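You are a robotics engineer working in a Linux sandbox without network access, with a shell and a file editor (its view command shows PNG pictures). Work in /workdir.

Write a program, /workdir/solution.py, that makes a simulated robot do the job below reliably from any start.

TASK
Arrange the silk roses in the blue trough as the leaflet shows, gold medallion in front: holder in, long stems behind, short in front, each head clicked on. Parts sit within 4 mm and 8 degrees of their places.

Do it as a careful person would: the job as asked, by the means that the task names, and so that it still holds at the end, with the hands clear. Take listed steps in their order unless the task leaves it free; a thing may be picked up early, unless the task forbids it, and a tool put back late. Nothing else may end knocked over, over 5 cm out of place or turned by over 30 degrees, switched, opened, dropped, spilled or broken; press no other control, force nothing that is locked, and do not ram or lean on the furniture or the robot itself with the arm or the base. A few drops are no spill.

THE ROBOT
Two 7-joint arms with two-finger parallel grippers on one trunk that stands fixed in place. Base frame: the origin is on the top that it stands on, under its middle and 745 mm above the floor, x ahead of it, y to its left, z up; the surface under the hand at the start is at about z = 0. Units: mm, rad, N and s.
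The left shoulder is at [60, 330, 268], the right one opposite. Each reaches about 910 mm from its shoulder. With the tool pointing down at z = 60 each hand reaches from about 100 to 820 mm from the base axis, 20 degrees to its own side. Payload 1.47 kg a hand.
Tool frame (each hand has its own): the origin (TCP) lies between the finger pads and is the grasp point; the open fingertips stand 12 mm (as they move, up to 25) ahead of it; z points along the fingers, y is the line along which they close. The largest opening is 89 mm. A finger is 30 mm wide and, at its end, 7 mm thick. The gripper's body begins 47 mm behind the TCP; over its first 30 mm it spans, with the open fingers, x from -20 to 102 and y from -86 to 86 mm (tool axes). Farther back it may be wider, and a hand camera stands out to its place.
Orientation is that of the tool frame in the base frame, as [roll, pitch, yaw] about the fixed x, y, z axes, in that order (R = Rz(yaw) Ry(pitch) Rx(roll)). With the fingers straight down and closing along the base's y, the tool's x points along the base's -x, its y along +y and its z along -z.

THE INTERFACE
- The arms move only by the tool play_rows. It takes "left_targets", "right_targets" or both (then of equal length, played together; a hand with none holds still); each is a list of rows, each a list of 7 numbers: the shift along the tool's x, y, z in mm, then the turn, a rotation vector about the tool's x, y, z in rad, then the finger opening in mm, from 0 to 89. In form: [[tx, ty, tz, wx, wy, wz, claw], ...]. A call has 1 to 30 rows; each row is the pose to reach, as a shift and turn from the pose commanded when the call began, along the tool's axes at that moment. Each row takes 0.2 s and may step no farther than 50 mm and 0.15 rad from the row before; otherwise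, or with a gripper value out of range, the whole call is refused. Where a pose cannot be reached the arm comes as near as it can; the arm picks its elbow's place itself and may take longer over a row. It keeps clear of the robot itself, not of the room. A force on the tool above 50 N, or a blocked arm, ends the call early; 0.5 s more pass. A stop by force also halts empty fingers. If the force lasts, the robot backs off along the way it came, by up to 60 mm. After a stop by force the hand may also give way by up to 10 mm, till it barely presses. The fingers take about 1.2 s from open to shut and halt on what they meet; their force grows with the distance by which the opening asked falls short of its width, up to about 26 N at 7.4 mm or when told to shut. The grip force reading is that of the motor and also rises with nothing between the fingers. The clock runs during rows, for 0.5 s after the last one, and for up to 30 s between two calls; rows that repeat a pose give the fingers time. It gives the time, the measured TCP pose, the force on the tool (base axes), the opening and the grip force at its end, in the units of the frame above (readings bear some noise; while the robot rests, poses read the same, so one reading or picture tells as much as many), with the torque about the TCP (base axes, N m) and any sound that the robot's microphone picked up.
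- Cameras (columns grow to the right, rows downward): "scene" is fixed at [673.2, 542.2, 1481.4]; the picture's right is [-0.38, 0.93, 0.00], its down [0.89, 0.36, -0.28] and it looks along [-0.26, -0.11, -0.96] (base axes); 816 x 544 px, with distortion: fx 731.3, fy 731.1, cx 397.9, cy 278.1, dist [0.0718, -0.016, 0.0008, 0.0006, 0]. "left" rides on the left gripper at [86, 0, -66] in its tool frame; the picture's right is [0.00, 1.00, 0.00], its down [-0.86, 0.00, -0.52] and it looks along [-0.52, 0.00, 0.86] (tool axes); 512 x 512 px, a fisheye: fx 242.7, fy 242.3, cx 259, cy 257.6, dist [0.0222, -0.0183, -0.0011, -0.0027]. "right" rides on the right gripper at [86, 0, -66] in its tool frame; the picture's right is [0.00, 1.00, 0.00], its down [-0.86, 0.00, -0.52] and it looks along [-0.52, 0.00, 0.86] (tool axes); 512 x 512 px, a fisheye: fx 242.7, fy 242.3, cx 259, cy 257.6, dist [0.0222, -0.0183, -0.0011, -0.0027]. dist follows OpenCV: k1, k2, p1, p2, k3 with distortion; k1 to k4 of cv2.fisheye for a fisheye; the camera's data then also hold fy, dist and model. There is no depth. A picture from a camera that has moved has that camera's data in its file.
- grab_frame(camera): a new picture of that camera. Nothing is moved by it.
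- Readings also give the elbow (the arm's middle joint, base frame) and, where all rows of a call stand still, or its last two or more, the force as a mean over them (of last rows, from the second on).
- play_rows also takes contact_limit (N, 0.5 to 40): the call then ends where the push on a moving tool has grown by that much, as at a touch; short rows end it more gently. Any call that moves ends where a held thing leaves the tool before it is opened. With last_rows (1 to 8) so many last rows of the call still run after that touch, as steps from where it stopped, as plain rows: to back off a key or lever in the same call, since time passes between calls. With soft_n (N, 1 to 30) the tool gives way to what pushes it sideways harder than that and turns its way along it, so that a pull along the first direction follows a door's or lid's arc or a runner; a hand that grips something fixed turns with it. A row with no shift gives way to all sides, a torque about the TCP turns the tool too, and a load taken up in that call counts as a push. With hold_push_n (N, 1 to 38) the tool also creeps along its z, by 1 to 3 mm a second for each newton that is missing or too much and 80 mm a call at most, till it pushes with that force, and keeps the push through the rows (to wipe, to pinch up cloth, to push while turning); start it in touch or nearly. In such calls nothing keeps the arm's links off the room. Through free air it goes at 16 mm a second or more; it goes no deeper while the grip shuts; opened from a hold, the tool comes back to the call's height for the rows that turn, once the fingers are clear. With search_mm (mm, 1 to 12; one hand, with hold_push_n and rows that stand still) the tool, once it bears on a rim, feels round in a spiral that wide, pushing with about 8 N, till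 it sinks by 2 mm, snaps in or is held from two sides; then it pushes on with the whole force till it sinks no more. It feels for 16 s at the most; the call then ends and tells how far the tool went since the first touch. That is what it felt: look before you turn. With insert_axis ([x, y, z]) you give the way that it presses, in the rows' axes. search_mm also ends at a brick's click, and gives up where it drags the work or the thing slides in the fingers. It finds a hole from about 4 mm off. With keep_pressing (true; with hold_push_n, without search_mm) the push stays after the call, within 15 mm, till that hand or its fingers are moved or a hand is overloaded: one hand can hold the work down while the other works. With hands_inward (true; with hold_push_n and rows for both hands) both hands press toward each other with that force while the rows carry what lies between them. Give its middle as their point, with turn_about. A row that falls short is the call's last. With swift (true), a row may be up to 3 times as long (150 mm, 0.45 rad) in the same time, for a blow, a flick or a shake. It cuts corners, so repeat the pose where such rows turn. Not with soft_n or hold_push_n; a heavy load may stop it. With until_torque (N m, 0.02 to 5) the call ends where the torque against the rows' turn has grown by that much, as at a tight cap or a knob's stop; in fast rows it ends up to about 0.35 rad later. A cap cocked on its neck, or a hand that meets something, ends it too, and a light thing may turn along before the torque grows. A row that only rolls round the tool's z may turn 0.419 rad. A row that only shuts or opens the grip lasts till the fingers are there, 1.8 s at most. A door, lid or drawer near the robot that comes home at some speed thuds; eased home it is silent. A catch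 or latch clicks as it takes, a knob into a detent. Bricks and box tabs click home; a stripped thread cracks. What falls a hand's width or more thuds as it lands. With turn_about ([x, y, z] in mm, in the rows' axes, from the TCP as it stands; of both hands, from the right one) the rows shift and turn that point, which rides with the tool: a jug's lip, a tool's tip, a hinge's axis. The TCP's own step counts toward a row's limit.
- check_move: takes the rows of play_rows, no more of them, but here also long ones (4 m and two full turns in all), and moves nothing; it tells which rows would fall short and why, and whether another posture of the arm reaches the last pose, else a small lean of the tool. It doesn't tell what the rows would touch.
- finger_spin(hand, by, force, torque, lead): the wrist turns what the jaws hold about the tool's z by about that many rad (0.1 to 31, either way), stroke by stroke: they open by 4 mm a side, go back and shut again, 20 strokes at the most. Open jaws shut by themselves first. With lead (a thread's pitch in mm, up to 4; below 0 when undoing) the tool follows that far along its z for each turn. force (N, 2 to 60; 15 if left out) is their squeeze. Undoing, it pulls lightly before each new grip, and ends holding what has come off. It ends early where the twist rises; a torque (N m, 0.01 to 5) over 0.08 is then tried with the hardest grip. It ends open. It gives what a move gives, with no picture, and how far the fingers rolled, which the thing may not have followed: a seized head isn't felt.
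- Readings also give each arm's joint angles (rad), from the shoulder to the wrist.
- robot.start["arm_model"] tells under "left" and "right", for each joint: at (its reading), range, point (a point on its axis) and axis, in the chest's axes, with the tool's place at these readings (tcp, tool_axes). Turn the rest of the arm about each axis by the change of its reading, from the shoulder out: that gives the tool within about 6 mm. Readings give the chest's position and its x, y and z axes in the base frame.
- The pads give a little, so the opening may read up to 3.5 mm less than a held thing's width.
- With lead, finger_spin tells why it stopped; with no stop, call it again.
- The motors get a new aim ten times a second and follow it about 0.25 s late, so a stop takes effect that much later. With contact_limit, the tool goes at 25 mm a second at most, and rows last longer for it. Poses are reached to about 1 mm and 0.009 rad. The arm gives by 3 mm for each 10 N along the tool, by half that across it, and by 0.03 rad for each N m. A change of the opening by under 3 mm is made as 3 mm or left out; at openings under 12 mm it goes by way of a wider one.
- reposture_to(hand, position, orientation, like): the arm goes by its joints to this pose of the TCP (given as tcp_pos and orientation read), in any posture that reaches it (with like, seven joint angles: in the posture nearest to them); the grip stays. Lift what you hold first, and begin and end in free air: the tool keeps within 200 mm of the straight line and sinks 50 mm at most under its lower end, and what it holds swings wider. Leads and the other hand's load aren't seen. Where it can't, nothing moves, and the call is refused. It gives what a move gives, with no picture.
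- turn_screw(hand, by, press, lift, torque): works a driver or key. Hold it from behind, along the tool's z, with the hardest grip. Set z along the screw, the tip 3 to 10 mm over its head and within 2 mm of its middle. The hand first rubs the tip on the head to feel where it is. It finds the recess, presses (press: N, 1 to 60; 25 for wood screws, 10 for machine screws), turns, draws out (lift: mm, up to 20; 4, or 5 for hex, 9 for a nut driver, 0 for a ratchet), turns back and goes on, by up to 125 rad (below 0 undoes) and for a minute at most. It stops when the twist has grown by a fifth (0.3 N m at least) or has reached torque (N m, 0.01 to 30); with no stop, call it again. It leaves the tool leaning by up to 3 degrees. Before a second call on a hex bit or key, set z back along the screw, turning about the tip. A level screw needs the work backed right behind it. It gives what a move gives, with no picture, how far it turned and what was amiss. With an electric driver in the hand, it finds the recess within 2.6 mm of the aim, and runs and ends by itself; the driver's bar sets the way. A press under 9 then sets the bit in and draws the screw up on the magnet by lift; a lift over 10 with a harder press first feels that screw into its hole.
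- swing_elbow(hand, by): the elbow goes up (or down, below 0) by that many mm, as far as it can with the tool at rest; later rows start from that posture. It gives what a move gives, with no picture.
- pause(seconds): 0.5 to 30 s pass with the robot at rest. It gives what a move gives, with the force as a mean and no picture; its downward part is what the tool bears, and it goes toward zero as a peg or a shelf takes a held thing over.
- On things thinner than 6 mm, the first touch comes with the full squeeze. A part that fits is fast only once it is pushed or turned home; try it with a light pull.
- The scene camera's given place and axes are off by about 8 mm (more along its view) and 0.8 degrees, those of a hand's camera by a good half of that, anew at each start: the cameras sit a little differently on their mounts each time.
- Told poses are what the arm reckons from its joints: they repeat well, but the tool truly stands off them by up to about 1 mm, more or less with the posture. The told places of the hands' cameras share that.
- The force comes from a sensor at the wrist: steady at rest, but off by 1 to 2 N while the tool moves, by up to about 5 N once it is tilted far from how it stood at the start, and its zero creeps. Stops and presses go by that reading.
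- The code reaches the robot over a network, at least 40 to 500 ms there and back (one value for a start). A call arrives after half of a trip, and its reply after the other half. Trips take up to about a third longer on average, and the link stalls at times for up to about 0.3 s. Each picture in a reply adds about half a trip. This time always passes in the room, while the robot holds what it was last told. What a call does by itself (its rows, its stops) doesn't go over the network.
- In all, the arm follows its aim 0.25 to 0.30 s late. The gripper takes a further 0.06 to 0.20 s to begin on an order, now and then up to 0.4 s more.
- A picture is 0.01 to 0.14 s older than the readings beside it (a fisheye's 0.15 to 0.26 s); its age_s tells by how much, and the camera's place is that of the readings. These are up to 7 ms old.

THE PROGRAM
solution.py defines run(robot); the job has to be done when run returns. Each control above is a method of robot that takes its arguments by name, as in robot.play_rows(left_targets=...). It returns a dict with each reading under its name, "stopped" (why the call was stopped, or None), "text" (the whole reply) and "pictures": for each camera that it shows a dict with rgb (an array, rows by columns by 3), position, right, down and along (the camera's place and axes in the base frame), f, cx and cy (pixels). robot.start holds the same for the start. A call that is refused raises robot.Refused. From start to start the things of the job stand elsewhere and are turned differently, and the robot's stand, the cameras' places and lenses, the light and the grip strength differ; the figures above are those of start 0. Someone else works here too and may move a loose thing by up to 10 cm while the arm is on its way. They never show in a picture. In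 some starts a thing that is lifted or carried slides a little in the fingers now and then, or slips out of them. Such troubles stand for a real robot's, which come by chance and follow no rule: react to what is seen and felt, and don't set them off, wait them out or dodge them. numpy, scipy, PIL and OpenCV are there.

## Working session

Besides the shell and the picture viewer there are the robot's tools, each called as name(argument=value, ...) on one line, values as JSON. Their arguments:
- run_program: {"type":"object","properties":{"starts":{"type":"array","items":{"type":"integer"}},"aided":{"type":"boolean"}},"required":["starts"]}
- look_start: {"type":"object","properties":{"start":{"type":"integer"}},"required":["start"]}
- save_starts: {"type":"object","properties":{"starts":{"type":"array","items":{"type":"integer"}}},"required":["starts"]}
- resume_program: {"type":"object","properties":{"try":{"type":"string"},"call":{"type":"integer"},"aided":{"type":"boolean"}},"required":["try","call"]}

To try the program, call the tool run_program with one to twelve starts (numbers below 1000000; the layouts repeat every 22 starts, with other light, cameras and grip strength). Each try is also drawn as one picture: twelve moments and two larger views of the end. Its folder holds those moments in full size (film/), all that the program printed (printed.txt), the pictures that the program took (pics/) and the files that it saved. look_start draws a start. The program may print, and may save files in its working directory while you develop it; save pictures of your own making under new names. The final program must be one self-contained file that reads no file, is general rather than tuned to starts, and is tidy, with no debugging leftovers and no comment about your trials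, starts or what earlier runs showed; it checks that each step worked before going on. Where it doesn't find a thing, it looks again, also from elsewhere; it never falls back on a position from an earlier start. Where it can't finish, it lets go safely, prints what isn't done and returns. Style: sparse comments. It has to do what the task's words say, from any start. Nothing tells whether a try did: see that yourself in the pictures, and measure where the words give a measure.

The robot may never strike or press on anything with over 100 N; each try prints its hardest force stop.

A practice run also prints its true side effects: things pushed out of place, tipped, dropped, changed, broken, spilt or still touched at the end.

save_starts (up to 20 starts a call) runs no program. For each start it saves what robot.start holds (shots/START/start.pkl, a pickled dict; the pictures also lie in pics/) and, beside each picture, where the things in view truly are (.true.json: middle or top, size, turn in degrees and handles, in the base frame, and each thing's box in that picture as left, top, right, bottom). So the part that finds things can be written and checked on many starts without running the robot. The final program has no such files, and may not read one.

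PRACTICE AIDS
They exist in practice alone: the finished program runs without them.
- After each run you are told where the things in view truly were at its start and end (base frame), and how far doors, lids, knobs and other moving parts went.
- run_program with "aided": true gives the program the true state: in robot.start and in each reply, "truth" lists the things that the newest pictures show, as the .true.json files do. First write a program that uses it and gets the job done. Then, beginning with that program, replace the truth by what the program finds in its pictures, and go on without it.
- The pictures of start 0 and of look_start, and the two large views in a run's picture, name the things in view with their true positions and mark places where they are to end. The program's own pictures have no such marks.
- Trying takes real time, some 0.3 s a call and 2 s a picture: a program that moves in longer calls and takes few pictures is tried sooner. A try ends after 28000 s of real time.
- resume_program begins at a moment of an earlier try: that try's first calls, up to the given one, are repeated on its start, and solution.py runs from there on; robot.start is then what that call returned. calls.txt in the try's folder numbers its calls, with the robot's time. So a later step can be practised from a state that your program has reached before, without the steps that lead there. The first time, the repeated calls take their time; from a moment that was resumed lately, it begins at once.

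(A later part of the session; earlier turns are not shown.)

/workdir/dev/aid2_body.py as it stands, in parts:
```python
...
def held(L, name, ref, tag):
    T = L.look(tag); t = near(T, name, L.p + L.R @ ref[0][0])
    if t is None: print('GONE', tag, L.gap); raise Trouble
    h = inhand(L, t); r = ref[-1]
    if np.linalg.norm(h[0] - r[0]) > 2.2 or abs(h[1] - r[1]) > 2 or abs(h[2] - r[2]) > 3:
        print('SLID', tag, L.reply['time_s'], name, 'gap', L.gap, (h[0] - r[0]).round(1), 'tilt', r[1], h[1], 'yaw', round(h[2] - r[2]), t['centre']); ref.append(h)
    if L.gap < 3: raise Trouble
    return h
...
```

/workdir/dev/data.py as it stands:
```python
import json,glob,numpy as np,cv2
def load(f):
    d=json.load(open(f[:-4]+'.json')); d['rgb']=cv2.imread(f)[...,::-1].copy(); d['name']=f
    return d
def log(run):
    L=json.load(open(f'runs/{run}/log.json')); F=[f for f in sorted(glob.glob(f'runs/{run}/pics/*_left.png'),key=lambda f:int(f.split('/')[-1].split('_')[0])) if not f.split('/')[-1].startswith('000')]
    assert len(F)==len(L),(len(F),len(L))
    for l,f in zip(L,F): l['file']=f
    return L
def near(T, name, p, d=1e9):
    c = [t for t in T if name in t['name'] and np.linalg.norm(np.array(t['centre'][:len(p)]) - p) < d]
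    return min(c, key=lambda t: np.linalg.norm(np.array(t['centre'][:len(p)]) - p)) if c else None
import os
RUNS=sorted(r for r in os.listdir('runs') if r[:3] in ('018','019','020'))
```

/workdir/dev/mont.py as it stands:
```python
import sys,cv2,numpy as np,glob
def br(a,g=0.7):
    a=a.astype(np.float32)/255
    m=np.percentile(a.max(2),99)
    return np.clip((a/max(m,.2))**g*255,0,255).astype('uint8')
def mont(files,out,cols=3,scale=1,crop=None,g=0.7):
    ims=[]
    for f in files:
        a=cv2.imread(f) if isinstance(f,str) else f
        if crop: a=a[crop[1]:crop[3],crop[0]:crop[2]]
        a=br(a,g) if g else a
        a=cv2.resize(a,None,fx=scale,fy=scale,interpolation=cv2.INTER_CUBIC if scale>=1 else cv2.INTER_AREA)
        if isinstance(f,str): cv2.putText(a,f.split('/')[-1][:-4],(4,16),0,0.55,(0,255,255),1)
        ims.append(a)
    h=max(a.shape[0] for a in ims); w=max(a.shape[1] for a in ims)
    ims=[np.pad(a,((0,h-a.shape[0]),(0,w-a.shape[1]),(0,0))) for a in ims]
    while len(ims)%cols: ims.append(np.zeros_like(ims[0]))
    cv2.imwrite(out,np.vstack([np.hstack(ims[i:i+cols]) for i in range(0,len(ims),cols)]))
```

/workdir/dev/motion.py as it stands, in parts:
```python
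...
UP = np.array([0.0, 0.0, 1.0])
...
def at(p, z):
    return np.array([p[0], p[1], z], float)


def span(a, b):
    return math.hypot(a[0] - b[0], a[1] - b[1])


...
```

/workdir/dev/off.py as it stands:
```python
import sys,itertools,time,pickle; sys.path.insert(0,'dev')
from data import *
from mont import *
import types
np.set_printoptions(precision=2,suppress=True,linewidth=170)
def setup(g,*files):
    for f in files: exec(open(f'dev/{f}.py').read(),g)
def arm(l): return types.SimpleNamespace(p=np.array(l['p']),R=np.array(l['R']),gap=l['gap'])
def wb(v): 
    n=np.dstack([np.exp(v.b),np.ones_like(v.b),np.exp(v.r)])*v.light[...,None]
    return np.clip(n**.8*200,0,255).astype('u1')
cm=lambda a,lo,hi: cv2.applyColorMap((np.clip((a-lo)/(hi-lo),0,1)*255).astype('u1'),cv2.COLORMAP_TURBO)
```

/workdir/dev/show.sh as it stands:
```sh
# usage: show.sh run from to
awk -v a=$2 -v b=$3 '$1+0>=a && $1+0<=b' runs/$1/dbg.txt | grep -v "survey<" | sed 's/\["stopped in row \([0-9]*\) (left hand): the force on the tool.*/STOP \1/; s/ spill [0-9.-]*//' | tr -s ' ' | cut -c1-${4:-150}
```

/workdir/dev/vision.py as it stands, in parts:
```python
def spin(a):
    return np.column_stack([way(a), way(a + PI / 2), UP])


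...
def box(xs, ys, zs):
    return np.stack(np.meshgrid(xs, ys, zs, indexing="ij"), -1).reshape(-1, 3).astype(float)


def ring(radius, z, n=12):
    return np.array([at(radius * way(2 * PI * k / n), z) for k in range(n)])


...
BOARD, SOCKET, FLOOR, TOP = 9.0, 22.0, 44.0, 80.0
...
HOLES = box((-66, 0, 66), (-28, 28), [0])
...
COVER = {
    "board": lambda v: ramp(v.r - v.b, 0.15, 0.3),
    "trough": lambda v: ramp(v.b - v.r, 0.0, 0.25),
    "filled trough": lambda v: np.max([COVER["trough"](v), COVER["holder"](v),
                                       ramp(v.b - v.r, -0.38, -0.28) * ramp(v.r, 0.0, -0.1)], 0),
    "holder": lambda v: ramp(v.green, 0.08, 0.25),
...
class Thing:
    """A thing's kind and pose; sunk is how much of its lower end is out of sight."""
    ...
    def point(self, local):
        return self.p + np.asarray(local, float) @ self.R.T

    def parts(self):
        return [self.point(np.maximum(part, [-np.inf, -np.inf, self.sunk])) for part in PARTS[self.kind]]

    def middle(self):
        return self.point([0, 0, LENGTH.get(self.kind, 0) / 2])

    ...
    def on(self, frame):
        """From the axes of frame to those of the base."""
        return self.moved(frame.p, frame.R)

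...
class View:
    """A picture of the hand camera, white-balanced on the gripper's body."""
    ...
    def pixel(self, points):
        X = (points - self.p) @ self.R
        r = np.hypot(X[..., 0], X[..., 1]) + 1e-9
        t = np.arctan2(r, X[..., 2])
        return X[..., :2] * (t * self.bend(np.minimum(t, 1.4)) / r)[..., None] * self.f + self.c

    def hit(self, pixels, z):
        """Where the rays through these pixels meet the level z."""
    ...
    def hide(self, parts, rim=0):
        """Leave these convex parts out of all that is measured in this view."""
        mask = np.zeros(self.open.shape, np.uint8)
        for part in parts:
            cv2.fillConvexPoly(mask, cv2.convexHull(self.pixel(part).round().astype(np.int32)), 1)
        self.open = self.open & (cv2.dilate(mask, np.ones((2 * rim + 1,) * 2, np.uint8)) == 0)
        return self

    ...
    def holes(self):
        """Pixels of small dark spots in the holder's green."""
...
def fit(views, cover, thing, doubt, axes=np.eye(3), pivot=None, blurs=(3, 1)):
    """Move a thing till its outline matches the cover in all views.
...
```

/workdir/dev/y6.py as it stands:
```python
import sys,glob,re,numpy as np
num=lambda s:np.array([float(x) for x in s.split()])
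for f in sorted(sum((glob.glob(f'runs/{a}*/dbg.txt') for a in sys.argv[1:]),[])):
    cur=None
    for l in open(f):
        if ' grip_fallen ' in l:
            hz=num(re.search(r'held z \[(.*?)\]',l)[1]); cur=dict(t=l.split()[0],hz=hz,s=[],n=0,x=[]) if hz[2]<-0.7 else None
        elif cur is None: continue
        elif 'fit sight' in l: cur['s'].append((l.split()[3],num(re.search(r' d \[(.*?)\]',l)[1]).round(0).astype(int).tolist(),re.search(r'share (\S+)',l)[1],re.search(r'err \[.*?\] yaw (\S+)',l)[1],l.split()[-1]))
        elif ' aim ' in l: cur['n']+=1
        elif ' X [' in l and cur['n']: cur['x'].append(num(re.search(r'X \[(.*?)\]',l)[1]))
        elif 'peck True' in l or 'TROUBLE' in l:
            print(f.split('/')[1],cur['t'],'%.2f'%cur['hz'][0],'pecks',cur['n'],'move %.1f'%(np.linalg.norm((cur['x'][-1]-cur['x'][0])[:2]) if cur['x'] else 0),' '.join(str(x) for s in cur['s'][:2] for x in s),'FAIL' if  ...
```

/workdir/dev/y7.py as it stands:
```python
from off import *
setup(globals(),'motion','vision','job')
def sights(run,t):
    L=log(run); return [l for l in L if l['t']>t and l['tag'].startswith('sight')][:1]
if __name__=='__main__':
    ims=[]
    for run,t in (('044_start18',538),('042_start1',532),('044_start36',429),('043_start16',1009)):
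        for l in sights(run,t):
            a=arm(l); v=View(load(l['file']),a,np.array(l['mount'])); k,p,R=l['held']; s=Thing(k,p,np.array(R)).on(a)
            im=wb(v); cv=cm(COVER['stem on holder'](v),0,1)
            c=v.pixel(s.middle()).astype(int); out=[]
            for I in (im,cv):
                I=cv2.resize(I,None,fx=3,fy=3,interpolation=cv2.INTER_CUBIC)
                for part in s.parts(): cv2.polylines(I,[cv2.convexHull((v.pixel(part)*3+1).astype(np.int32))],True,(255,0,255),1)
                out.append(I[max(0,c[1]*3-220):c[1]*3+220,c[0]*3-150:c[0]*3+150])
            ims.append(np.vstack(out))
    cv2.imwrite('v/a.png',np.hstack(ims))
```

```bash
cd /workdir && python dev/y6.py 047; python dev/final.py 047_start42 047_start36 047_start1 047_start6 047_start38 047_start7 | cut -d'|' -f1,2; grep -n "TROUBLE" runs/047_start42/dbg.txt runs/047_start36/dbg.txt; sh dev/show.sh 047_start36 1290 1450 170 | grep -v "aim\|survey" | tail -60
```

```text
047_start1 411.6 -0.03 pecks 2 move 1.1 long [1, 2, 5] 0.86 -8.1 1.7/0 long [0, 1, 1] 0.87 -0.9 0.5/2 
047_start1 622.9 -0.62 pecks 37 move 3.4 long [-8, 1, 3] 0.66 17.0 5.4/0 long [0, 0, 10] 0.70 13.4 0.4/0 
047_start1 1258.0 -0.57 pecks 1 move 0.0 short [2, 0, 3] 0.93 8.3 1.4/2 short [2, 1, 3] 0.93 3.2 1.2/2 
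047_start36 420.5 -0.61 pecks 1 move 0.0 long [-9, 1, 0] 0.72 -162.1 6.6/1 long [0, 0, 2] 0.67 -171.2 1.1/1 
047_start36 531.9 -0.56 pecks 14 move 0.4 long [-1, 0, 3] 0.73 12.5 0.9/3 long [0, 0, 3] 0.73 11.4 0.6/3 
047_start36 1259.8 -0.65 pecks 0 move 0.0  FAIL
047_start36 1378.8 -0.56 pecks 1 move 0.0 short [-2, 0, 2] 0.80 7.9 1.8/0 short [0, 0, 3] 0.70 3.0 0.5/0 
047_start38 620.5 -0.57 pecks 4 move 2.2 short [-1, 2, 2] 0.73 14.8 2.1/1 short [0, 2, 3] 0.72 13.6 2.0/1 
047_start38 827.6 -0.57 pecks 1 move 0.0 short [-2, 1, 2] 0.75 8.3 1.8/1 short [0, 1, 2] 0.72 5.7 0.9/1 
047_start42 518.9 -0.62 pecks 66 move 3.5 long [-3, 6, 2] 0.74 -168.8 4.6/1 long [1, 1, 2] 0.70 -169.1 0.7/1 FAIL
047_start42 1139.2 -0.62 pecks 1 move 0.0 long [-5, 6, 2] 0.75 12.4 5.0/1 long [0, 0, 3] 0.71 8.7 0.3/1 
047_start42 1342.6 -0.02 pecks 1 move 0.0 short [2, 0, 1] 0.66 -12.9 0.1/2 short [1, 0, -2] 0.68 -13.4 0.3/2 
047_start42 1617.2 -0.01 pecks 4 move 2.2 short [1, 3, -2] 0.90 1.5 2.7/1 short [0, 0, -1] 0.91 -2.9 0.6/2 
047_start6 241.8 -0.00 pecks 1 move 0.0 long [0, 0, 1] 0.84 -12.6 0.8/0 
047_start6 520.3 -0.62 pecks 1 move 0.0 long [-6, -1, 2] 0.76 13.1 4.3/0 long [0, -1, 3] 0.72 7.2 0.1/0 
047_start6 857.1 -0.57 pecks 1 move 0.0 short [-3, 0, 1] 0.71 -7.5 1.9/1 short [0, 0, 1] 0.69 -5.9 0.7/1 
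047_start7 405.5 -0.61 pecks 3 move 0.3 long [-6, 2, 3] 0.80 12.1 4.2/1 long [0, 2, 4] 0.76 6.1 1.1/1 
047_start42 holder 3.0 | 3.2 3.4 2.9 3.2 1.9 2.2 
047_start36 holder 1.4 | 1.9 1.3 1.8 1.8/y9 1.7 1.7 
047_start1 holder 2.2 | 2.9 2.8 2.3 2.0 1.7 2.5 
047_start6 holder 1.0 | 2.6 2.5 2.1 1.8 1.7 0.6 
047_start38 holder 2.2 | 2.8 2.2 3.2 2.8 2.2 3.2 
047_start7 holder 0.0 | 0.7 0.7 1.4 1.0 1.0 0.3 
runs/047_start42/dbg.txt:97: 318.8 TROUBLE it slipped out of the fingers (long)
runs/047_start42/dbg.txt:288: 922.3 TROUBLE the stem doesn't go into its hole
runs/047_start42/dbg.txt:365:1270.2 TROUBLE it slipped out of the fingers (short)
runs/047_start42/dbg.txt:410:1417.6 TROUBLE it slipped out of the fingers (short)
runs/047_start42/dbg.txt:425:1471.4 TROUBLE the hand touched something
runs/047_start42/dbg.txt:440:1526.0 TROUBLE the hand touched something
runs/047_start36/dbg.txt:61: 179.9 TROUBLE it slipped out of the fingers (long)
runs/047_start36/dbg.txt:201: 671.2 TROUBLE it slipped out of the fingers (short)
runs/047_start36/dbg.txt:265: 836.1 TROUBLE it slipped out of the fingers (short)
runs/047_start36/dbg.txt:281: 908.2 TROUBLE the fingers don't get down beside the stem
runs/047_start36/dbg.txt:294: 939.8 TROUBLE none is seen
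runs/047_start36/dbg.txt:304: 974.5 TROUBLE none is seen
runs/047_start36/dbg.txt:322:1058.9 TROUBLE the fingers don't get down beside the stem
runs/047_start36/dbg.txt:338:1128.0 TROUBLE the fingers don't get down beside the stem
runs/047_start36/dbg.txt:364:1259.8 TROUBLE there is no room for the hand at the hole
1313.6 fit best_fit short [459.7 368.35 9.84] d [-0.41 1.03 0.56] dyaw -1.5 share 0.80 err [ 1.15 2.49 -0.97] yaw -14.7 tilt 81.1/84
1313.6 take_stock [('short', [457.0, 322.0, 17.0], 1.4), 7]
1313.6 TRUE [('short', [456.0, 320.0, 18.0], 84), ('short', [456.0, 320.0, 18.0], 84)]
1327.7 look 149 study_fallen<g [456.7 322.9 116.4] -1.13 16.5
1341.1 look 150 study_fallen<g [457.3 322.8 116.7] 0.98 16.5
1352.2 look 151 study_fallen<g [456.7 321.4 116.9] 3.08 16.5
1352.2 fit best_fit short [457.44 367.97 14.19] d [ 0.06 0.17 -0.7 ] dyaw -0.3 share 0.92 err [-0.06 1.83 1.7 ] yaw 0.0 tilt 83.2/84
1352.2 study_fallen short [455.94 321.83 19.7 ] -92 lean 83 share 0.92 err [-0.06 1.83 1.7 ] yaw 0.0 tilt 83.2/84
1374.2 take short [38.51 -0. 88.98] gap 8.1
1378.8 lift [ 0.1 -1.2 -0.4]
1378.8 grip_fallen tool z [ 0.03 0.75 -0.66] held z [-0.56 0. -0.83] q [ 0.51 0.47 0.05 1.53 2.41 -1.64 -0.9 ]
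1394.0 look 152 track<approach [358.8 262.8 295.3] 0.03 8.1
1394.0 fit refit_trough trough [313.29 327.2 0. ] d [2.04 0. 0. ] dyaw 0.7 share 0.98 err [2.29 0.2 0. ] yaw 0.7 tilt 0.0/0
1394.0 spot_hole [340.31 262.54 80. ]
1398.9 look 153 sight<g [359. 262.8 203.4] 0.05 8.1
1398.9 spot_hole [340.1 262.78 80. ]
1398.9 fit sight short [338.08 262.72 110.27] d [-2.27 0.3 2.01] dyaw 24.6 share 0.80 err [ 1.46 0.19 -0.25] yaw 7.9 tilt 1.8/0
1398.9 fit sight short [340.29 262.75 111.04] d [-0.07 0.32 2.78] dyaw 19.7 share 0.70 err [2.42 0.35 0.53] yaw 3.0 tilt 0.5/0
1398.9 sight hole [340.1 262.78 80. ] held [36.9 -0.34 86.72]
1400.5 look 154 sight<g [358.6 263.9 200.6] 0.03 8.1
1400.5 spot_hole [340.08 262.67 80. ]
1400.5 fit sight short [337.99 263.11 106.92] d [-2.56 -0.22 -1.18] dyaw 21.8 share 0.75 err [ 1.3 -0.25 0.4 ] yaw 4.7 tilt 1.7/0
1400.5 fit sight short [340.49 263.19 107.61] d [-0.06 -0.15 -0.49] dyaw 19.3 share 0.71 err [ 2.34 -0.11 1.11] yaw 2.2 tilt 0.4/0
1400.5 sight hole [340.08 262.67 80. ] held [37.12 -0.2 87.17]
1409.8 X [358.8 264.5 137.6] [-0.7 -0.8 0.9] STOP 7
1412.3 peck True
1412.3 put_stem 
1423.4 stand_up 
1424.6 look 155 check_stem<plant [342.1 176.1 224.8] 1.59 24.1
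1442.9 look 156 check_stem<plant [372. 181.4 224.3] 1.94 23.5
1445.1 look 157 run_<run [371.1 181.8 330.4] 1.94 23.5
```

```bash
cd /workdir && sh dev/show.sh 047_start42 518 600 170 | head -40; sh dev/show.sh 047_start1 620 680 170 | head -24; sed -i "s/for run,t in (.*):/for run,t in (('047_start1',622),('047_start42',518),('047_start36',531),('047_start6',520)):/" dev/y7.py && python dev/y7.py
```

```text
 518.9 lift [-0.5 0.7 -0.2]
 518.9 grip_fallen tool z [ 0.02 0.84 -0.54] held z [-0.62 0. -0.78] q [ 0.88 0.52 -0.07 1.32 -0.68 2.02 2.29]
 523.3 look 55 track<approach [332.6 196.3 294.8] -0.94 8.1
 523.3 fit refit_trough trough [388.6 237.03 0. ] d [ 0.79 -2.06 0. ] dyaw 0.0 share 0.99 err [ 0.6 -1.97 0. ] yaw -0.7 tilt 0.0/0
 523.3 spot_hole [322.64 210.79 80. ]
 528.4 look 56 sight<g [333.1 195.7 202.7] -0.94 8.1
 528.4 spot_hole [322.81 210.88 80. ]
 528.4 fit sight long [319.17 217.27 109.59] d [-3. 6.01 1.6 ] dyaw 2.1 share 0.74 err [ 0.77 0.54 -0.62] yaw -168.8 tilt 4.6/1
 528.4 fit sight long [322.96 211.81 110.3 ] d [0.79 0.55 2.31] dyaw 1.8 share 0.70 err [ 1.59 -0.74 0.3 ] yaw -169.1 tilt 0.7/1
 528.4 sight hole [322.81 210.88 80. ] held [42.49 -0.97 84.22]
 529.9 look 57 sight<g [332.1 193.6 200.3] -0.94 8.1
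 529.9 spot_hole [322.7 211.29 80. ]
 529.9 fit sight long [318.15 215.39 107.14] d [-4.31 5.54 -0.73] dyaw 2.7 share 0.73 err [ 1.1 0.52 -0.1 ] yaw -168.2 tilt 5.0/1
 529.9 fit sight long [322.12 209.59 107.85] d [-0.34 -0.26 -0.03] dyaw 1.1 share 0.69 err [ 1.91 -0.68 0.84] yaw -169.8 tilt 1.0/1
 529.9 sight hole [322.7 211.29 80. ] held [42.51 -0.54 84.24]
 534.8 aim [323.12 211.74 86.89]
 537.0 X [332.1 194.8 169.5] [-0.4 0.7 0.4] STOP 7
 541.6 aim [322.7 211.68 82.78]
 542.9 X [332.8 193.6 169.5] [-0.6 0.8 0.9] STOP 3
 547.5 aim [322.8 212.12 82.84]
 549.0 X [331.8 194.9 170.2] [-0.6 0.6 0.8] STOP 4
 553.5 aim [322.83 210.87 82.12]
 555.0 X [332.1 193.1 169.9] [-0.3 0.9 1. ] STOP 3
 559.5 aim [322.87 211.04 81.74]
 561.0 X [331.7 194.1 170. ] [-0.3 1.2 1.4] STOP 3
 565.6 aim [322.07 210.14 83.34]
 567.1 X [331.3 192.7 170.2] [-0.8 1. 1.2] STOP 4
 570.5 aim [323.75 211.39 82.46]
 572.0 X [333. 194.2 170.3] [-0.7 0.6 0.6] STOP 3
 576.6 aim [322.4 209.56 82.34]
 578.2 X [331.5 192.6 168.8] [-0.4 0.8 0.1] STOP 4
 579.2 peck False
 581.0 look 58 sight<g [331.9 193.9 197.5] -0.92 8.1
 581.0 spot_hole [321.55 211.69 80. ]
 581.0 fit sight long [317.17 218.05 105.38] d [-5.52 6.48 -2.14] dyaw 2.6 share 0.73 err [ 0.44 0.3 -0.03] yaw -168.3 tilt 6.4/3
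 581.0 fit sight long [321.72 210.88 105.79] d [-0.97 -0.69 -1.72] dyaw -0.3 share 0.68 err [ 1.45 -0.92 0.79] yaw -171.1 tilt 0.7/3
 581.0 sight hole [321.55 211.69 80. ] held [44.44 0.71 82.63]
 582.5 look 59 sight<g [330.7 194.1 199.7] -0.91 8.1
 582.5 spot_hole [321.81 211.68 80. ]
 582.5 fit sight long [317.18 218.03 107.46] d [-3.98 6.66 -0.52] dyaw 1.7 share 0.73 err [ 0.57 0.69 -0.86] yaw -168.7 tilt 5.7/3
 622.9 lift [-0.6 -1.2 0.6]
 622.9 grip_fallen tool z [-0.54 0.64 -0.54] held z [-0.62 -0. -0.79] q [ 0.51 0.57 -0.08 1.21 -0.43 2.26 2.57]
 627.4 look 66 track<approach [293.8 205.4 295.2] -0.06 8.1
 627.4 fit refit_trough trough [305.68 271.1 0. ] d [ 0.52 -0.16 0. ] dyaw 0.4 share 0.99 err [-0.32 -0.9 0. ] yaw -0.2 tilt 0.0/0
 627.4 spot_hole [274.02 206.11 80. ]
 633.0 look 67 sight<g [293.5 205.1 203.4] -0.05 8.1
 633.0 spot_hole [274.5 206.31 80. ]
 633.0 fit sight long [266.43 206.5 110.97] d [-8.09 0.69 3.12] dyaw 15.2 share 0.66 err [-0.62 -0.33 -0.31] yaw 17.0 tilt 5.4/0
 633.0 fit sight long [274.42 205.99 118.27] d [-0.1 0.18 10.42] dyaw 11.6 share 0.70 err [ 1.24 -0.39 7.27] yaw 13.4 tilt 0.4/0
 633.0 sight hole [274.5 206.31 80. ] held [37.27 -0.14 78.89]
 635.4 look 68 sight<g [293.3 205.1 193.4] -0.07 8.1
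 635.4 spot_hole [274.81 206.56 80. ]
 635.4 fit sight long [270.68 205.49 108.28] d [-3.08 -0.13 -0.09] dyaw 13.9 share 0.71 err [ 0.55 -0.22 7.21] yaw 15.1 tilt 2.6/1
 635.4 fit sight long [273.78 205.6 108.25] d [ 0.02 -0.01 -0.12] dyaw 15.0 share 0.70 err [ 0.94 -0.23 7.25] yaw 16.2 tilt 0.2/1
 635.4 sight hole [274.81 206.56 80. ] held [37.35 -0.13 78.97]
 641.6 aim [274.25 206.62 86.71]
 643.1 X [294. 206.1 169.5] [-0.4 0.4 0.4] STOP 3
 648.9 aim [275.06 206.57 82.25]
 650.5 X [293.2 205.8 172.5] [-0.5 0.4 1.1] STOP 3
 654.7 aim [273.76 206.43 82.58]
 656.5 X [292.1 205.8 172.7] [-0.5 0.3 0.9] STOP 4
 659.2 aim [275.56 206.7 82.78]
 661.0 X [293.8 206.2 172.9] [-0.8 0.2 0.9] STOP 4
 666.6 aim [273.25 207.52 81.86]
```

View /workdir/v/a.png

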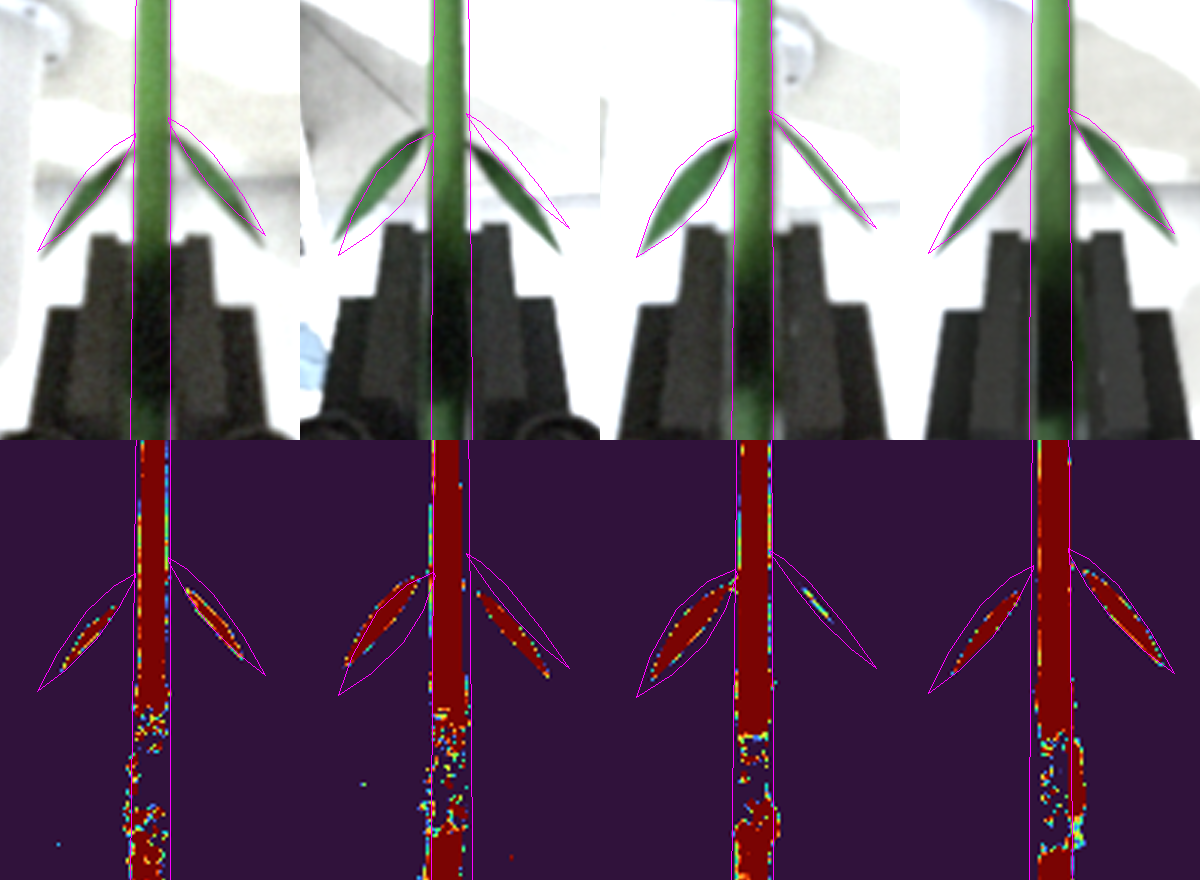

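```bash
cd /workdir && cat > dev/z7.py <<'EOF'
from y7 import *
import y7
g=y7.__dict__
ims=[]
for run,t in (('047_start1',622),('047_start42',518),('047_start36',531),('047_start6',520)):
    for l in sights(run,t):
        a=arm(l); v=View(load(l['file']),a,np.array(l['mount'])); k,p,R=l['held']; s=Thing(k,p,np.array(R)).on(a)
        im=wb(v); cv=cm(COVER['stem on holder'](v),0,1)
        c=v.pixel(s.p).astype(int); out=[]
        for I in (im,cv):
            I=cv2.resize(I,None,fx=3,fy=3,interpolation=cv2.INTER_CUBIC)
            for part in s.parts(): cv2.polylines(I,[cv2.convexHull((v.pixel(part)*3+1).astype(np.int32))],True,(255,0,255),1)
            out.append(I[max(0,c[1]*3-180):max(0,c[1]*3-180)+400,c[0]*3-150:c[0]*3+150])
        ims.append(np.vstack(out))
cv2.imwrite('v/a.png',np.hstack(ims))
EOF
python dev/z7.py
```

```text
(no output)
```

View /workdir/v/a.png

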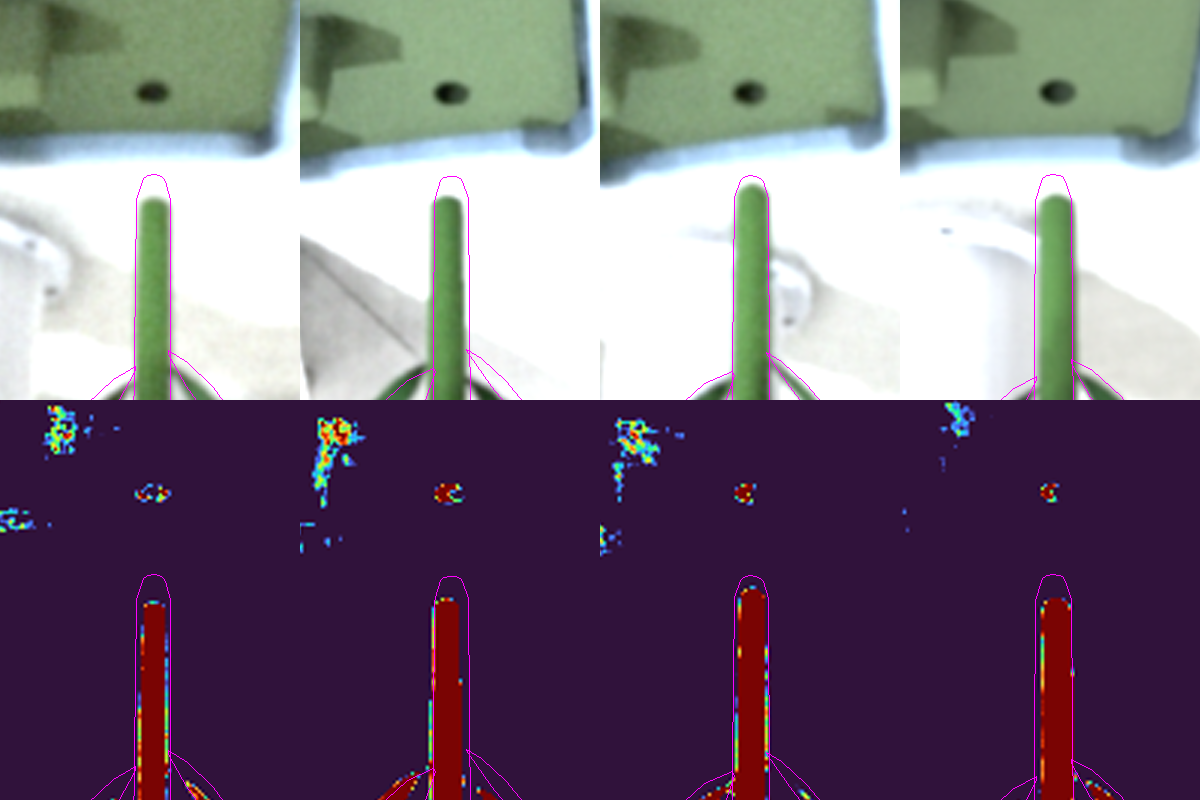

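```bash
cd /workdir && python - <<'EOF'
import json,numpy as np
L=json.load(open('/workdir/runs/047_start42/log.json'))
for l in L:
    if 520<l['t']<930 and l['tag'].startswith(('sight','track')):
        s=min([t for t in l['truth'] if 'rose stem' in t['name']],key=lambda t:-t['centre'][2]); h=[t for t in l['truth'] if 'holder' in t['name']][0]
        R=np.array(l['R']); f=np.array(l['p'])+R@l['held'][1]; ax=R@np.array(l['held'][2])[:,2]
        print(round(l['t']),l['tag'][:5],'believed foot',f.round(1),'centre',(f+64*ax).round(1),'true',s['centre'],s['tilt'],s['yaw'],s['size'],s['foot_top_z'],'holder',h['centre'],h['yaw'])
EOF
sh dev/show.sh 047_start42 581 930 120 | grep " X " | awk '{print $1,$3,$4,$5,$6,$7,$8}' | tr '\n' ';' | cut -c1-3000; cat > dev/z8.py <<'EOF'
from y7 import *
ims=[]
L=log('047_start42')
for l in [l for l in L if 520<l['t']<930 and l['tag'].startswith('sight')]:
        a=arm(l); v=View(load(l['file']),a,np.array(l['mount'])); k,p,R=l['held']; s=Thing(k,p,np.array(R)).on(a)
        I=cv2.resize(wb(v),None,fx=6,fy=6,interpolation=cv2.INTER_CUBIC); c=v.pixel(s.p).astype(int)
        for part in s.parts()[:1]: cv2.polylines(I,[cv2.convexHull((v.pixel(part)*6+2.5).astype(np.int32))],True,(255,0,255),1)
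        ims.append(I[max(0,c[1]*6-260):max(0,c[1]*6-260)+460,c[0]*6-100:c[0]*6+100])
cv2.imwrite('v/a.png',np.hstack(ims))
EOF
python dev/z8.py
```

```text
523 track believed foot [321.6 211.8 200.1] centre [321.4 211.7 264.1] true [321.0, 213.0, 266.0] 1 36.0 [45.0, 20.0, 128.0] [201.0, 330.0] holder [388.0, 240.0, 70.0] 46.0
528 sight believed foot [322.2 211.3 108. ] centre [322.  211.1 172. ] true [322.0, 213.0, 174.0] 1 36.0 [45.0, 20.0, 128.0] [110.0, 238.0] holder [388.0, 240.0, 70.0] 46.0
530 sight believed foot [322.5 209.9 107.9] centre [322.7 210.2 171.9] true [321.0, 211.0, 171.0] 1 36.0 [45.0, 20.0, 128.0] [107.0, 236.0] holder [388.0, 240.0, 70.0] 46.0
581 sight believed foot [322.7 211.6 107.5] centre [322.8 211.3 171.5] true [321.0, 212.0, 169.0] 3 36.0 [45.0, 20.0, 128.0] [104.0, 234.0] holder [388.0, 241.0, 70.0] 45.0
582 sight believed foot [321.2 211.4 108. ] centre [321.3 211.3 172. ] true [320.0, 212.0, 172.0] 3 36.0 [45.0, 20.0, 128.0] [106.0, 237.0] holder [388.0, 241.0, 70.0] 45.0
701 sight believed foot [321.7 211.4 107.9] centre [321.9 211.3 171.9] true [319.0, 213.0, 170.0] 5 36.0 [45.0, 20.0, 128.0] [104.0, 235.0] holder [388.0, 241.0, 70.0] 45.0
589.6 [330.6 193.6 170. ] [-0.8 0.8;595.8 [330.9 193.7 169.3] [-0.6 0.7 1.;601.7 [330.6 194.7 169.6] [-0.4 0.5 0.9];607.8 [332.4 192.8 169.2] [-0.5 0.5 1.1];613.9 [332.4 195.2 169.3] [-0.6 0.6 1.1];620.0 [331. 194.2 169.5] [-0.5 0.8 0.8];626.1 [332.5 194.3 169.4] [-0.8 0.8 1.;629.8 [331. 193.5 169.3] [-0.5 0.5 0.6];636.0 [331.8 195.5 169.4] [-0.7 0.6 1.1];642.0 [329.8 194.7 169.3] [-0.8 0.8 0.8];648.0 [332.8 192.8 169.3] [-0.3 0.5 0.8];654.2 [331.3 192. 169.1] [-1. 0.8 1.1];660.2 [332.3 195. 169.5] [-0.5 0.6 0.9];665.2 [330.7 192.9 169.1] [-0.7 0.9 1.2];669.1 [330.4 195.5 169.4] [-0.2 0.7 0.7];675.2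 [333. 193.2 169. ] [-0.7 0.6;681.3 [332.1 195.9 169.5] [-0.7 0.7 0.8];687.3 [329.3 193.6 169.3] [-0.2 0.9 1.1];693.4 [332.4 194. 169.4] [-0.8 0.8 1.1];698.5 [330.3 192.2 169.3] [-0.4 0.8 0.8];708.1 [331.2 193.7 169.4] [-0.5 1. 1.1];714.1 [330.8 194.8 168.6] [-0.8 1. 1.2];720.2 [330.7 195.5 168.6] [-0.1 1.2 1.1];726.4 [331.5 193.3 168.8] [-0.5 0.9 0.9];732.4 [331. 195.4 168.9] [-0.3 0.8 0.7];738.3 [329.5 193.5 168.9] [-0.5 0.3 0.7];744.5 [331.6 194.3 168.7] [-0.5 1.2 1.1];748.3 [330.9 192.7 168.5] [-0.3 0.9 0.9];754.3 [331.2 195.2 168.6] [-0.6 0.9 1.;760.3 [329.4 194. 168.7] [-0.4 1.1 1.3];766.4 [332.4 192.9 168.7] [-0.9 0.7 0.7];771.4 [331.9 192.4 168.6] [-0.3 0.7 0.9];777.6 [333.1 194.4 168.6] [-0.7 1.1 1.4];783.7 [330.1 193. 168.7] [-0.3 1.2 1.;789.8 [329.6 196.1 168.8] [-0.7 1.1 1.3];796.1 [332. 192.9 168.8] [-0.4 1. 0.7];802.3 [332.3 195.9 168.4] [-0.5 1.1 0.7];806.1 [329.6 193.9 168.5] [-0.4 0.7 1.1];812.1 [332.7 194.3 168.6] [-0.5 1.1 1.2];815.9 [330.7 191.7 168.6] [-0.8 0.8 1.4];822.1 [330.6 195.3 168.7] [-0.6 1.2 0.8];828.2 [328. 195.9 168.9] [-0.5 0.7 0.7];834.3 [333. 192.7 168.6] [-0.7 1. 0.9];840.5 [332.2 191.3 168.6] [-0.7 0.8 0.7];846.6 [330.7 196.3 168.7] [-1.1 0.8 0.7];852.6 [328.9 194.4 168.6] [-1.1 0.9 1.;858.6 [333.4 193.5 168.8] [-1. 0.7 1.;864.7 [331.4 191.1 168.4] [-1.1 0.8 1.3];869.6 [332.8 195.4 168.6] [-1.1 1. 0.8];875.7 [332.8 194.9 168.7] [-0.7 0.9 1.4];881.9 [328.5 193.3 168.7] [-0.6 1. 0.7];888.2 [330.2 192.2 168.7] [-0.8 1. 0.6];893.0 [329.5 196.1 168.7] [-0.6 0.9 0.8];899.1 [332.8 191.6 168.5] [-1. 1. 1.];902.7 [332.5 196.6 168.4] [-0.8 1. 0.8];909.0 [328.6 193.8 168.4] [-0.9 0.8 0.8];915.2 [334.4 194.3 168.7] [-0.7 0.9 0.6];921.2 [331. 191.5 168.6] [-0.5 0.8 0.9];
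```

View /workdir/v/a.png

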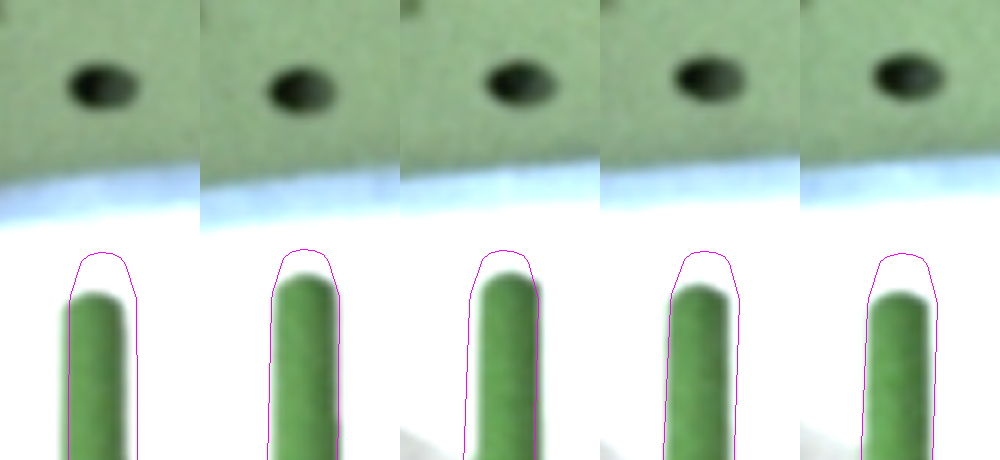

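```bash
cd /workdir && cat > dev/z9.py <<'EOF'
from off import *
import glob
setup(globals(),'motion','vision','job')
S=[]
for d in sorted(glob.glob('runs/04[234567]_*')):
    run=d.split('/')[1]
    try: L=log(run)
    except Exception as e: continue
    prev=''
    for l in L:
        if l['tag'].startswith('sight') and not prev.startswith('sight') and l['held'] and np.array(l['held'][2])[2,2]>-0.95: S.append((run,l))
        prev=l['tag']
E=[]
def one(run,l):
    a=arm(l); v=View(load(l['file']),a,np.array(l['mount'])); k,p,R=l['held']; held=Thing(k,p,np.array(R)); s=held.on(a)
    placed=[Thing(k,p,np.array(R)) for k,p,R in l['placed']]
    spots=[x for x in v.hit(v.holes(),TOP) if span(x,s.p)<7]
    v.hide([part for t in placed for part in t.parts()],2)
    v.hide([a.p + box((-16, 16), (-9, 9), (-25, 28)) @ a.R.T, at(s.p,TOP) + ring(5, 0)], 1)
    pivot=a.p+a.R@held.point([0, 0, (15 * UP - held.p) @ held.R[:, 2]])
    axes = np.column_stack([np.cross(s.R[:, 2], a.R[:, 1]), a.R[:, 1], -s.R[:, 2]])
    T=[u for u in l['truth'] if 'rose stem' in u['name']]; u=min(T,key=lambda u:np.linalg.norm(s.middle()-u['centre']))
    h=[t for t in l['truth'] if 'holder' in t['name']][0]; H=Thing('holder',at(h['centre'],TOP),spin(np.radians(h['yaw']))).point(HOLES)
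    he=(spots[0]-min(H,key=lambda x:span(x,spots[0])))@axes if spots else np.full(3,np.nan)
    r0=fit([v],'stem on holder',s,(0.5,0.4,2,0.012,0.03,0.2),axes,pivot,(2,1))
    r1=fit([v],'stem on holder',s,(0,0.4,2.5,0.012,0,0.2),axes,pivot,(2,1))
    b=r0 if (s.p-r0.p)@axes[:,0]>12 else s
    v.hide(Thing(k,b.p,b.R,36).parts(),8)
    r2=fit([v],'stem on holder',b,(0,0.4,5,0.012,0,0),axes,pivot,(2,1))
    out=[];e=[]
    for r in (r0,r1,r2):
        f=v.hit(v.pixel(r.p),u['foot_top_z'][0]); d=((f-u['centre'])@axes-he)[:2]; e.append(d)
        out.append('%5.1f %5.1f sl%5.1f'%(d[0],d[1],(r.p-s.p)@axes[:,2]))
    if u['tilt']<=1 and spots: E.append(e)
    print(run[:11].ljust(11),k[0],'%2d'%u['tilt'],' | '.join(out),'s%.2f'%r2.share)
for run,l in S: one(run,l)
E=np.array(E); print(len(E),E.mean(0),E.std(0))
EOF
python dev/z9.py 2>&1 | tail -75
```

```text
042_start1  l  0  -6.6  -0.2 sl  0.2 | -11.8  -0.5 sl -8.4 |  -7.0  -0.4 sl -5.4 s0.68
042_start13 l  1   nan   nan sl -2.7 |   nan   nan sl -4.8 |   nan   nan sl -6.5 s0.81
042_start13 l  1  -4.9  -0.3 sl -2.1 |  -0.4  -0.4 sl -3.1 |  -4.9  -0.1 sl -6.3 s0.82
042_start14 l 21 -32.0   0.5 sl -8.1 | -35.7   0.8 sl-29.8 | -36.3   0.4 sl-10.5 s0.81
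042_start14 l  5  -0.3  -2.4 sl -3.2 |   0.2  -2.4 sl -3.8 |  -0.3  -2.3 sl -4.3 s0.85
042_start14 s  1   9.6   0.2 sl -2.8 |   0.4   1.4 sl -1.6 |   1.7  -0.3 sl -0.5 s0.34
042_start17 s  1  -3.7   0.8 sl -3.9 |  -1.0   0.8 sl -4.6 |  -3.5   0.6 sl -6.4 s0.89
042_start2  l  1  -3.7   0.3 sl -1.4 |   0.1   0.2 sl -2.5 |  -4.5   0.3 sl -5.7 s0.83
042_start5  l  1  -4.1  -1.1 sl  4.2 |   2.3  -1.0 sl  1.7 |  -4.8  -1.4 sl -3.7 s0.82
043_start10 s  1  -3.0   0.7 sl -1.1 |   0.4   0.7 sl -2.4 |  -2.9   0.7 sl -5.0 s0.84
043_start11 l  1  -2.2  -0.2 sl -1.7 |  -0.1  -0.1 sl -2.3 |  -3.8   0.1 sl -4.8 s0.80
043_start16 l  0  -4.3   0.8 sl -0.4 |  -0.6   0.8 sl -1.5 |  -5.0   0.3 sl -4.7 s0.83
043_start16 s  0   5.8   0.2 sl -5.4 |  -0.3   0.4 sl -3.8 |   2.5   0.6 sl -1.3 s0.10
043_start16 s  1  -2.9  -0.7 sl -3.2 |  -1.5  -0.6 sl -3.8 |  -2.6  -0.5 sl -4.3 s0.92
043_start17 l  0  -5.4   0.1 sl -2.0 |   0.1   0.2 sl -3.4 |  -6.0  -0.3 sl -7.3 s0.80
043_start17 l  1  -4.2   0.2 sl -1.0 |   0.6   0.2 sl -2.1 |  -5.0  -0.3 sl -5.9 s0.82
043_start17 s  1   7.9   1.3 sl -2.7 |  -0.5   1.4 sl -1.4 | -22.7  -8.3 sl-15.9 s0.88
043_start20 s  1   5.7   1.3 sl -4.3 |  -1.8   0.4 sl -3.4 |  -0.4   0.2 sl -2.3 s0.54
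043_start20 s  0   7.3  -0.7 sl -3.3 |  -1.4   0.4 sl -2.9 |  -2.2   0.9 sl -3.5 s0.90
043_start3  l  0  -6.4   0.9 sl -1.6 |  -2.1   1.0 sl -2.5 |  -7.3   0.5 sl -6.0 s0.83
043_start3  s  1   4.5  -0.4 sl -3.0 |  -0.8  -0.0 sl -2.9 |  -1.8   0.3 sl -3.6 s0.75
043_start8  l  0  -4.6   0.2 sl -1.6 |   1.1   0.2 sl -2.5 |  -4.7   0.3 sl -6.6 s0.83
043_start9  l  0  -5.8   1.9 sl -2.4 |  -0.6   1.8 sl -3.8 |  -5.6   1.5 sl -7.1 s0.84
043_start9  s  1   6.9  -0.0 sl -3.2 |  -0.2   0.2 sl -2.2 | -23.0  -8.5 sl-17.0 s0.87
044_start0  l  0  -7.0   0.0 sl -2.2 |  -1.8   0.1 sl -3.5 |  -7.6   0.3 sl -7.4 s0.73
044_start0  l  1  -6.0  -0.6 sl -1.9 |  -1.4  -0.5 sl -4.4 |  -7.0  -0.6 sl -7.9 s0.73
044_start10 l  1  -3.8  -1.0 sl -0.6 |  -1.4  -1.1 sl -1.9 |  -4.5  -0.9 sl -4.2 s0.85
044_start10 s  0  -3.5   0.4 sl -0.8 |   0.1   0.3 sl -1.9 |  -3.3   0.4 sl -4.7 s0.83
044_start18 l  0  -4.5  -0.6 sl -0.4 |   0.4  -0.4 sl -1.9 |  -5.4  -1.0 sl -5.8 s0.75
044_start18 l  2  -3.5  -2.3 sl -1.8 |  -1.9  -2.3 sl -3.1 |  -2.6  -2.4 sl -3.6 s0.78
044_start33 s  1  -2.4   0.3 sl -5.4 |  -4.0   0.3 sl -5.3 |  -2.3   0.4 sl -4.0 s0.86
044_start36 l  9 -18.5  -1.4 sl -4.0 |  -4.6  -1.1 sl -6.4 | -19.3  -1.3 sl -4.5 s0.77
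044_start36 l  1  -7.1  -0.1 sl  1.8 |  -0.7   0.0 sl -0.6 |  -8.3  -0.2 sl -5.7 s0.78
044_start4  s  1   7.7   0.5 sl -4.9 |  -1.7  -0.4 sl -3.7 |  -0.5  -0.5 sl -2.9 s0.16
044_start42 l  1  -5.3  -1.3 sl -1.0 |  -0.1  -1.3 sl -2.1 |  -5.4  -1.2 sl -6.0 s0.78
044_start42 s 32 -30.2   1.8 sl -2.2 |   4.2  -0.3 sl -0.8 | -48.3   0.1 sl-13.9 s0.56
044_start42 s  1  10.0  -0.0 sl -3.7 |  -0.8  -0.6 sl -1.7 |  -1.9   1.0 sl -2.5 s0.02
044_start7  l  1  -6.1  -1.0 sl -1.2 |  -1.3  -0.9 sl -2.5 |  -6.8  -1.4 sl -6.2 s0.83
044_start7  l  1  -5.8  -0.4 sl -1.4 |  -1.4  -0.4 sl -2.8 |  -6.8  -0.4 sl -6.6 s0.83
044_start7  s  1  -2.4  -1.6 sl -3.5 |  -0.9  -1.4 sl -3.9 |  -2.2  -1.5 sl -4.4 s0.90
045_start1  l  0  -7.0   0.7 sl -2.1 | -11.2   0.3 sl -9.8 |  -7.6   0.2 sl -7.6 s0.73
045_start1  s  1   3.1  -0.1 sl -2.9 |  -0.4  -0.0 sl -2.7 |  -0.7   0.8 sl -2.9 s0.37
045_start12 l  0  -3.5   0.0 sl -0.4 |  -0.5  -0.1 sl -1.6 |  -4.9   0.2 sl -4.7 s0.86
045_start19 l 21 -35.0   1.0 sl-10.2 |   6.6   0.5 sl -7.3 | -37.5   0.9 sl-11.4 s0.82
045_start36 l  0  -5.6   0.1 sl -1.1 |  -5.2  -0.4 sl -5.2 |  -6.0  -0.1 sl -5.7 s0.77
045_start36 l  1  -6.9  -2.0 sl -0.9 |  -2.6  -2.1 sl -2.6 |  -7.4  -1.8 sl -5.9 s0.75
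045_start36 s  2  12.2  -0.6 sl -3.2 |  -1.3  -1.8 sl -1.4 |   2.4  -1.6 sl  1.3 s0.67
045_start38 s  2   0.8  -0.8 sl -2.9 |  -2.4  -1.2 sl -2.7 |  -2.8  -1.6 sl -3.1 s0.88
045_start42 l  1  -5.3  -1.2 sl -1.7 |  -0.1  -1.1 sl -2.7 |  -6.0  -1.1 sl -6.9 s0.78
045_start42 s  1  -1.1   0.7 sl -2.8 |  -0.7   0.7 sl -3.0 |   2.9   0.3 sl -0.0 s0.01
045_start6  l  1  -5.2   0.7 sl -1.3 |  -0.7   0.6 sl -2.6 |  -5.7   0.2 sl -6.0 s0.80
045_start7  l  1  -5.3  -1.6 sl  0.1 |  -0.7  -1.5 sl -1.3 |  -6.4  -1.5 sl -5.2 s0.85
045_start7  s  2   0.1   0.1 sl -2.0 |  -1.8  -0.4 sl -2.0 |  -5.8  -1.2 sl -4.9 s0.93
046_start43 l  8 -15.1   0.1 sl -5.1 |  -3.1  -0.4 sl -7.4 | -16.3   0.2 sl -5.9 s0.85
046_start43 s  1   0.9  -1.9 sl -2.6 |  -1.9  -1.8 sl -2.2 |  -0.5   0.3 sl -1.4 s0.30
047_start1  l  0  -8.9  -0.5 sl -2.5 | -12.3  -0.5 sl-10.1 |  -9.1  -0.4 sl -8.3 s0.68
047_start1  s  2  -2.5  -0.8 sl -3.0 |  -2.5  -0.8 sl -3.0 |  -2.6  -0.9 sl -3.1 s0.91
047_start36 l  1  -6.7  -0.1 sl  0.0 |  -0.4   0.1 sl -2.1 |  -7.5  -0.3 sl -7.0 s0.77
047_start36 l  3  -3.2   0.5 sl -2.0 |  -2.3   0.6 sl -3.3 |  -3.2   0.6 sl -3.9 s0.77
047_start36 s  0   6.4   0.1 sl -3.2 |   0.9  -0.2 sl -2.0 |   3.1  -0.3 sl -0.5 s0.29
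047_start38 s  1   9.0  -0.9 sl -4.5 |  -2.0  -1.5 sl -2.6 |   0.5  -1.3 sl -0.8 s0.15
047_start38 s  1  10.0   0.3 sl -3.8 |  -0.1   1.0 sl -2.1 | -15.0   4.6 sl-12.7 s0.58
047_start42 l  1  -6.0   0.0 sl -1.1 |  -0.3   0.1 sl -2.4 |  -6.4  -0.5 sl -6.7 s0.76
047_start42 l  1  -6.5  -0.2 sl -2.0 |  -0.9  -0.2 sl -2.9 |  -6.7  -0.2 sl -7.1 s0.77
047_start6  l  0  -4.4  -0.1 sl -1.6 |   0.4  -0.1 sl -2.7 |  -4.8   0.1 sl -6.3 s0.81
047_start6  s  1  10.4  -1.6 sl -2.9 |  -0.0  -1.5 sl -1.3 |   0.8  -0.9 sl -0.6 s0.09
047_start7  l  1  -6.3  -1.1 sl -2.5 |  -1.9  -1.0 sl -3.5 |  -6.8  -0.9 sl -6.9 s0.81
54 [[-1.65 -0.17]
 [-1.36 -0.15]
 [-4.99 -0.41]] [[5.72 0.82]
 [2.79 0.83]
 [4.83 1.84]]
```

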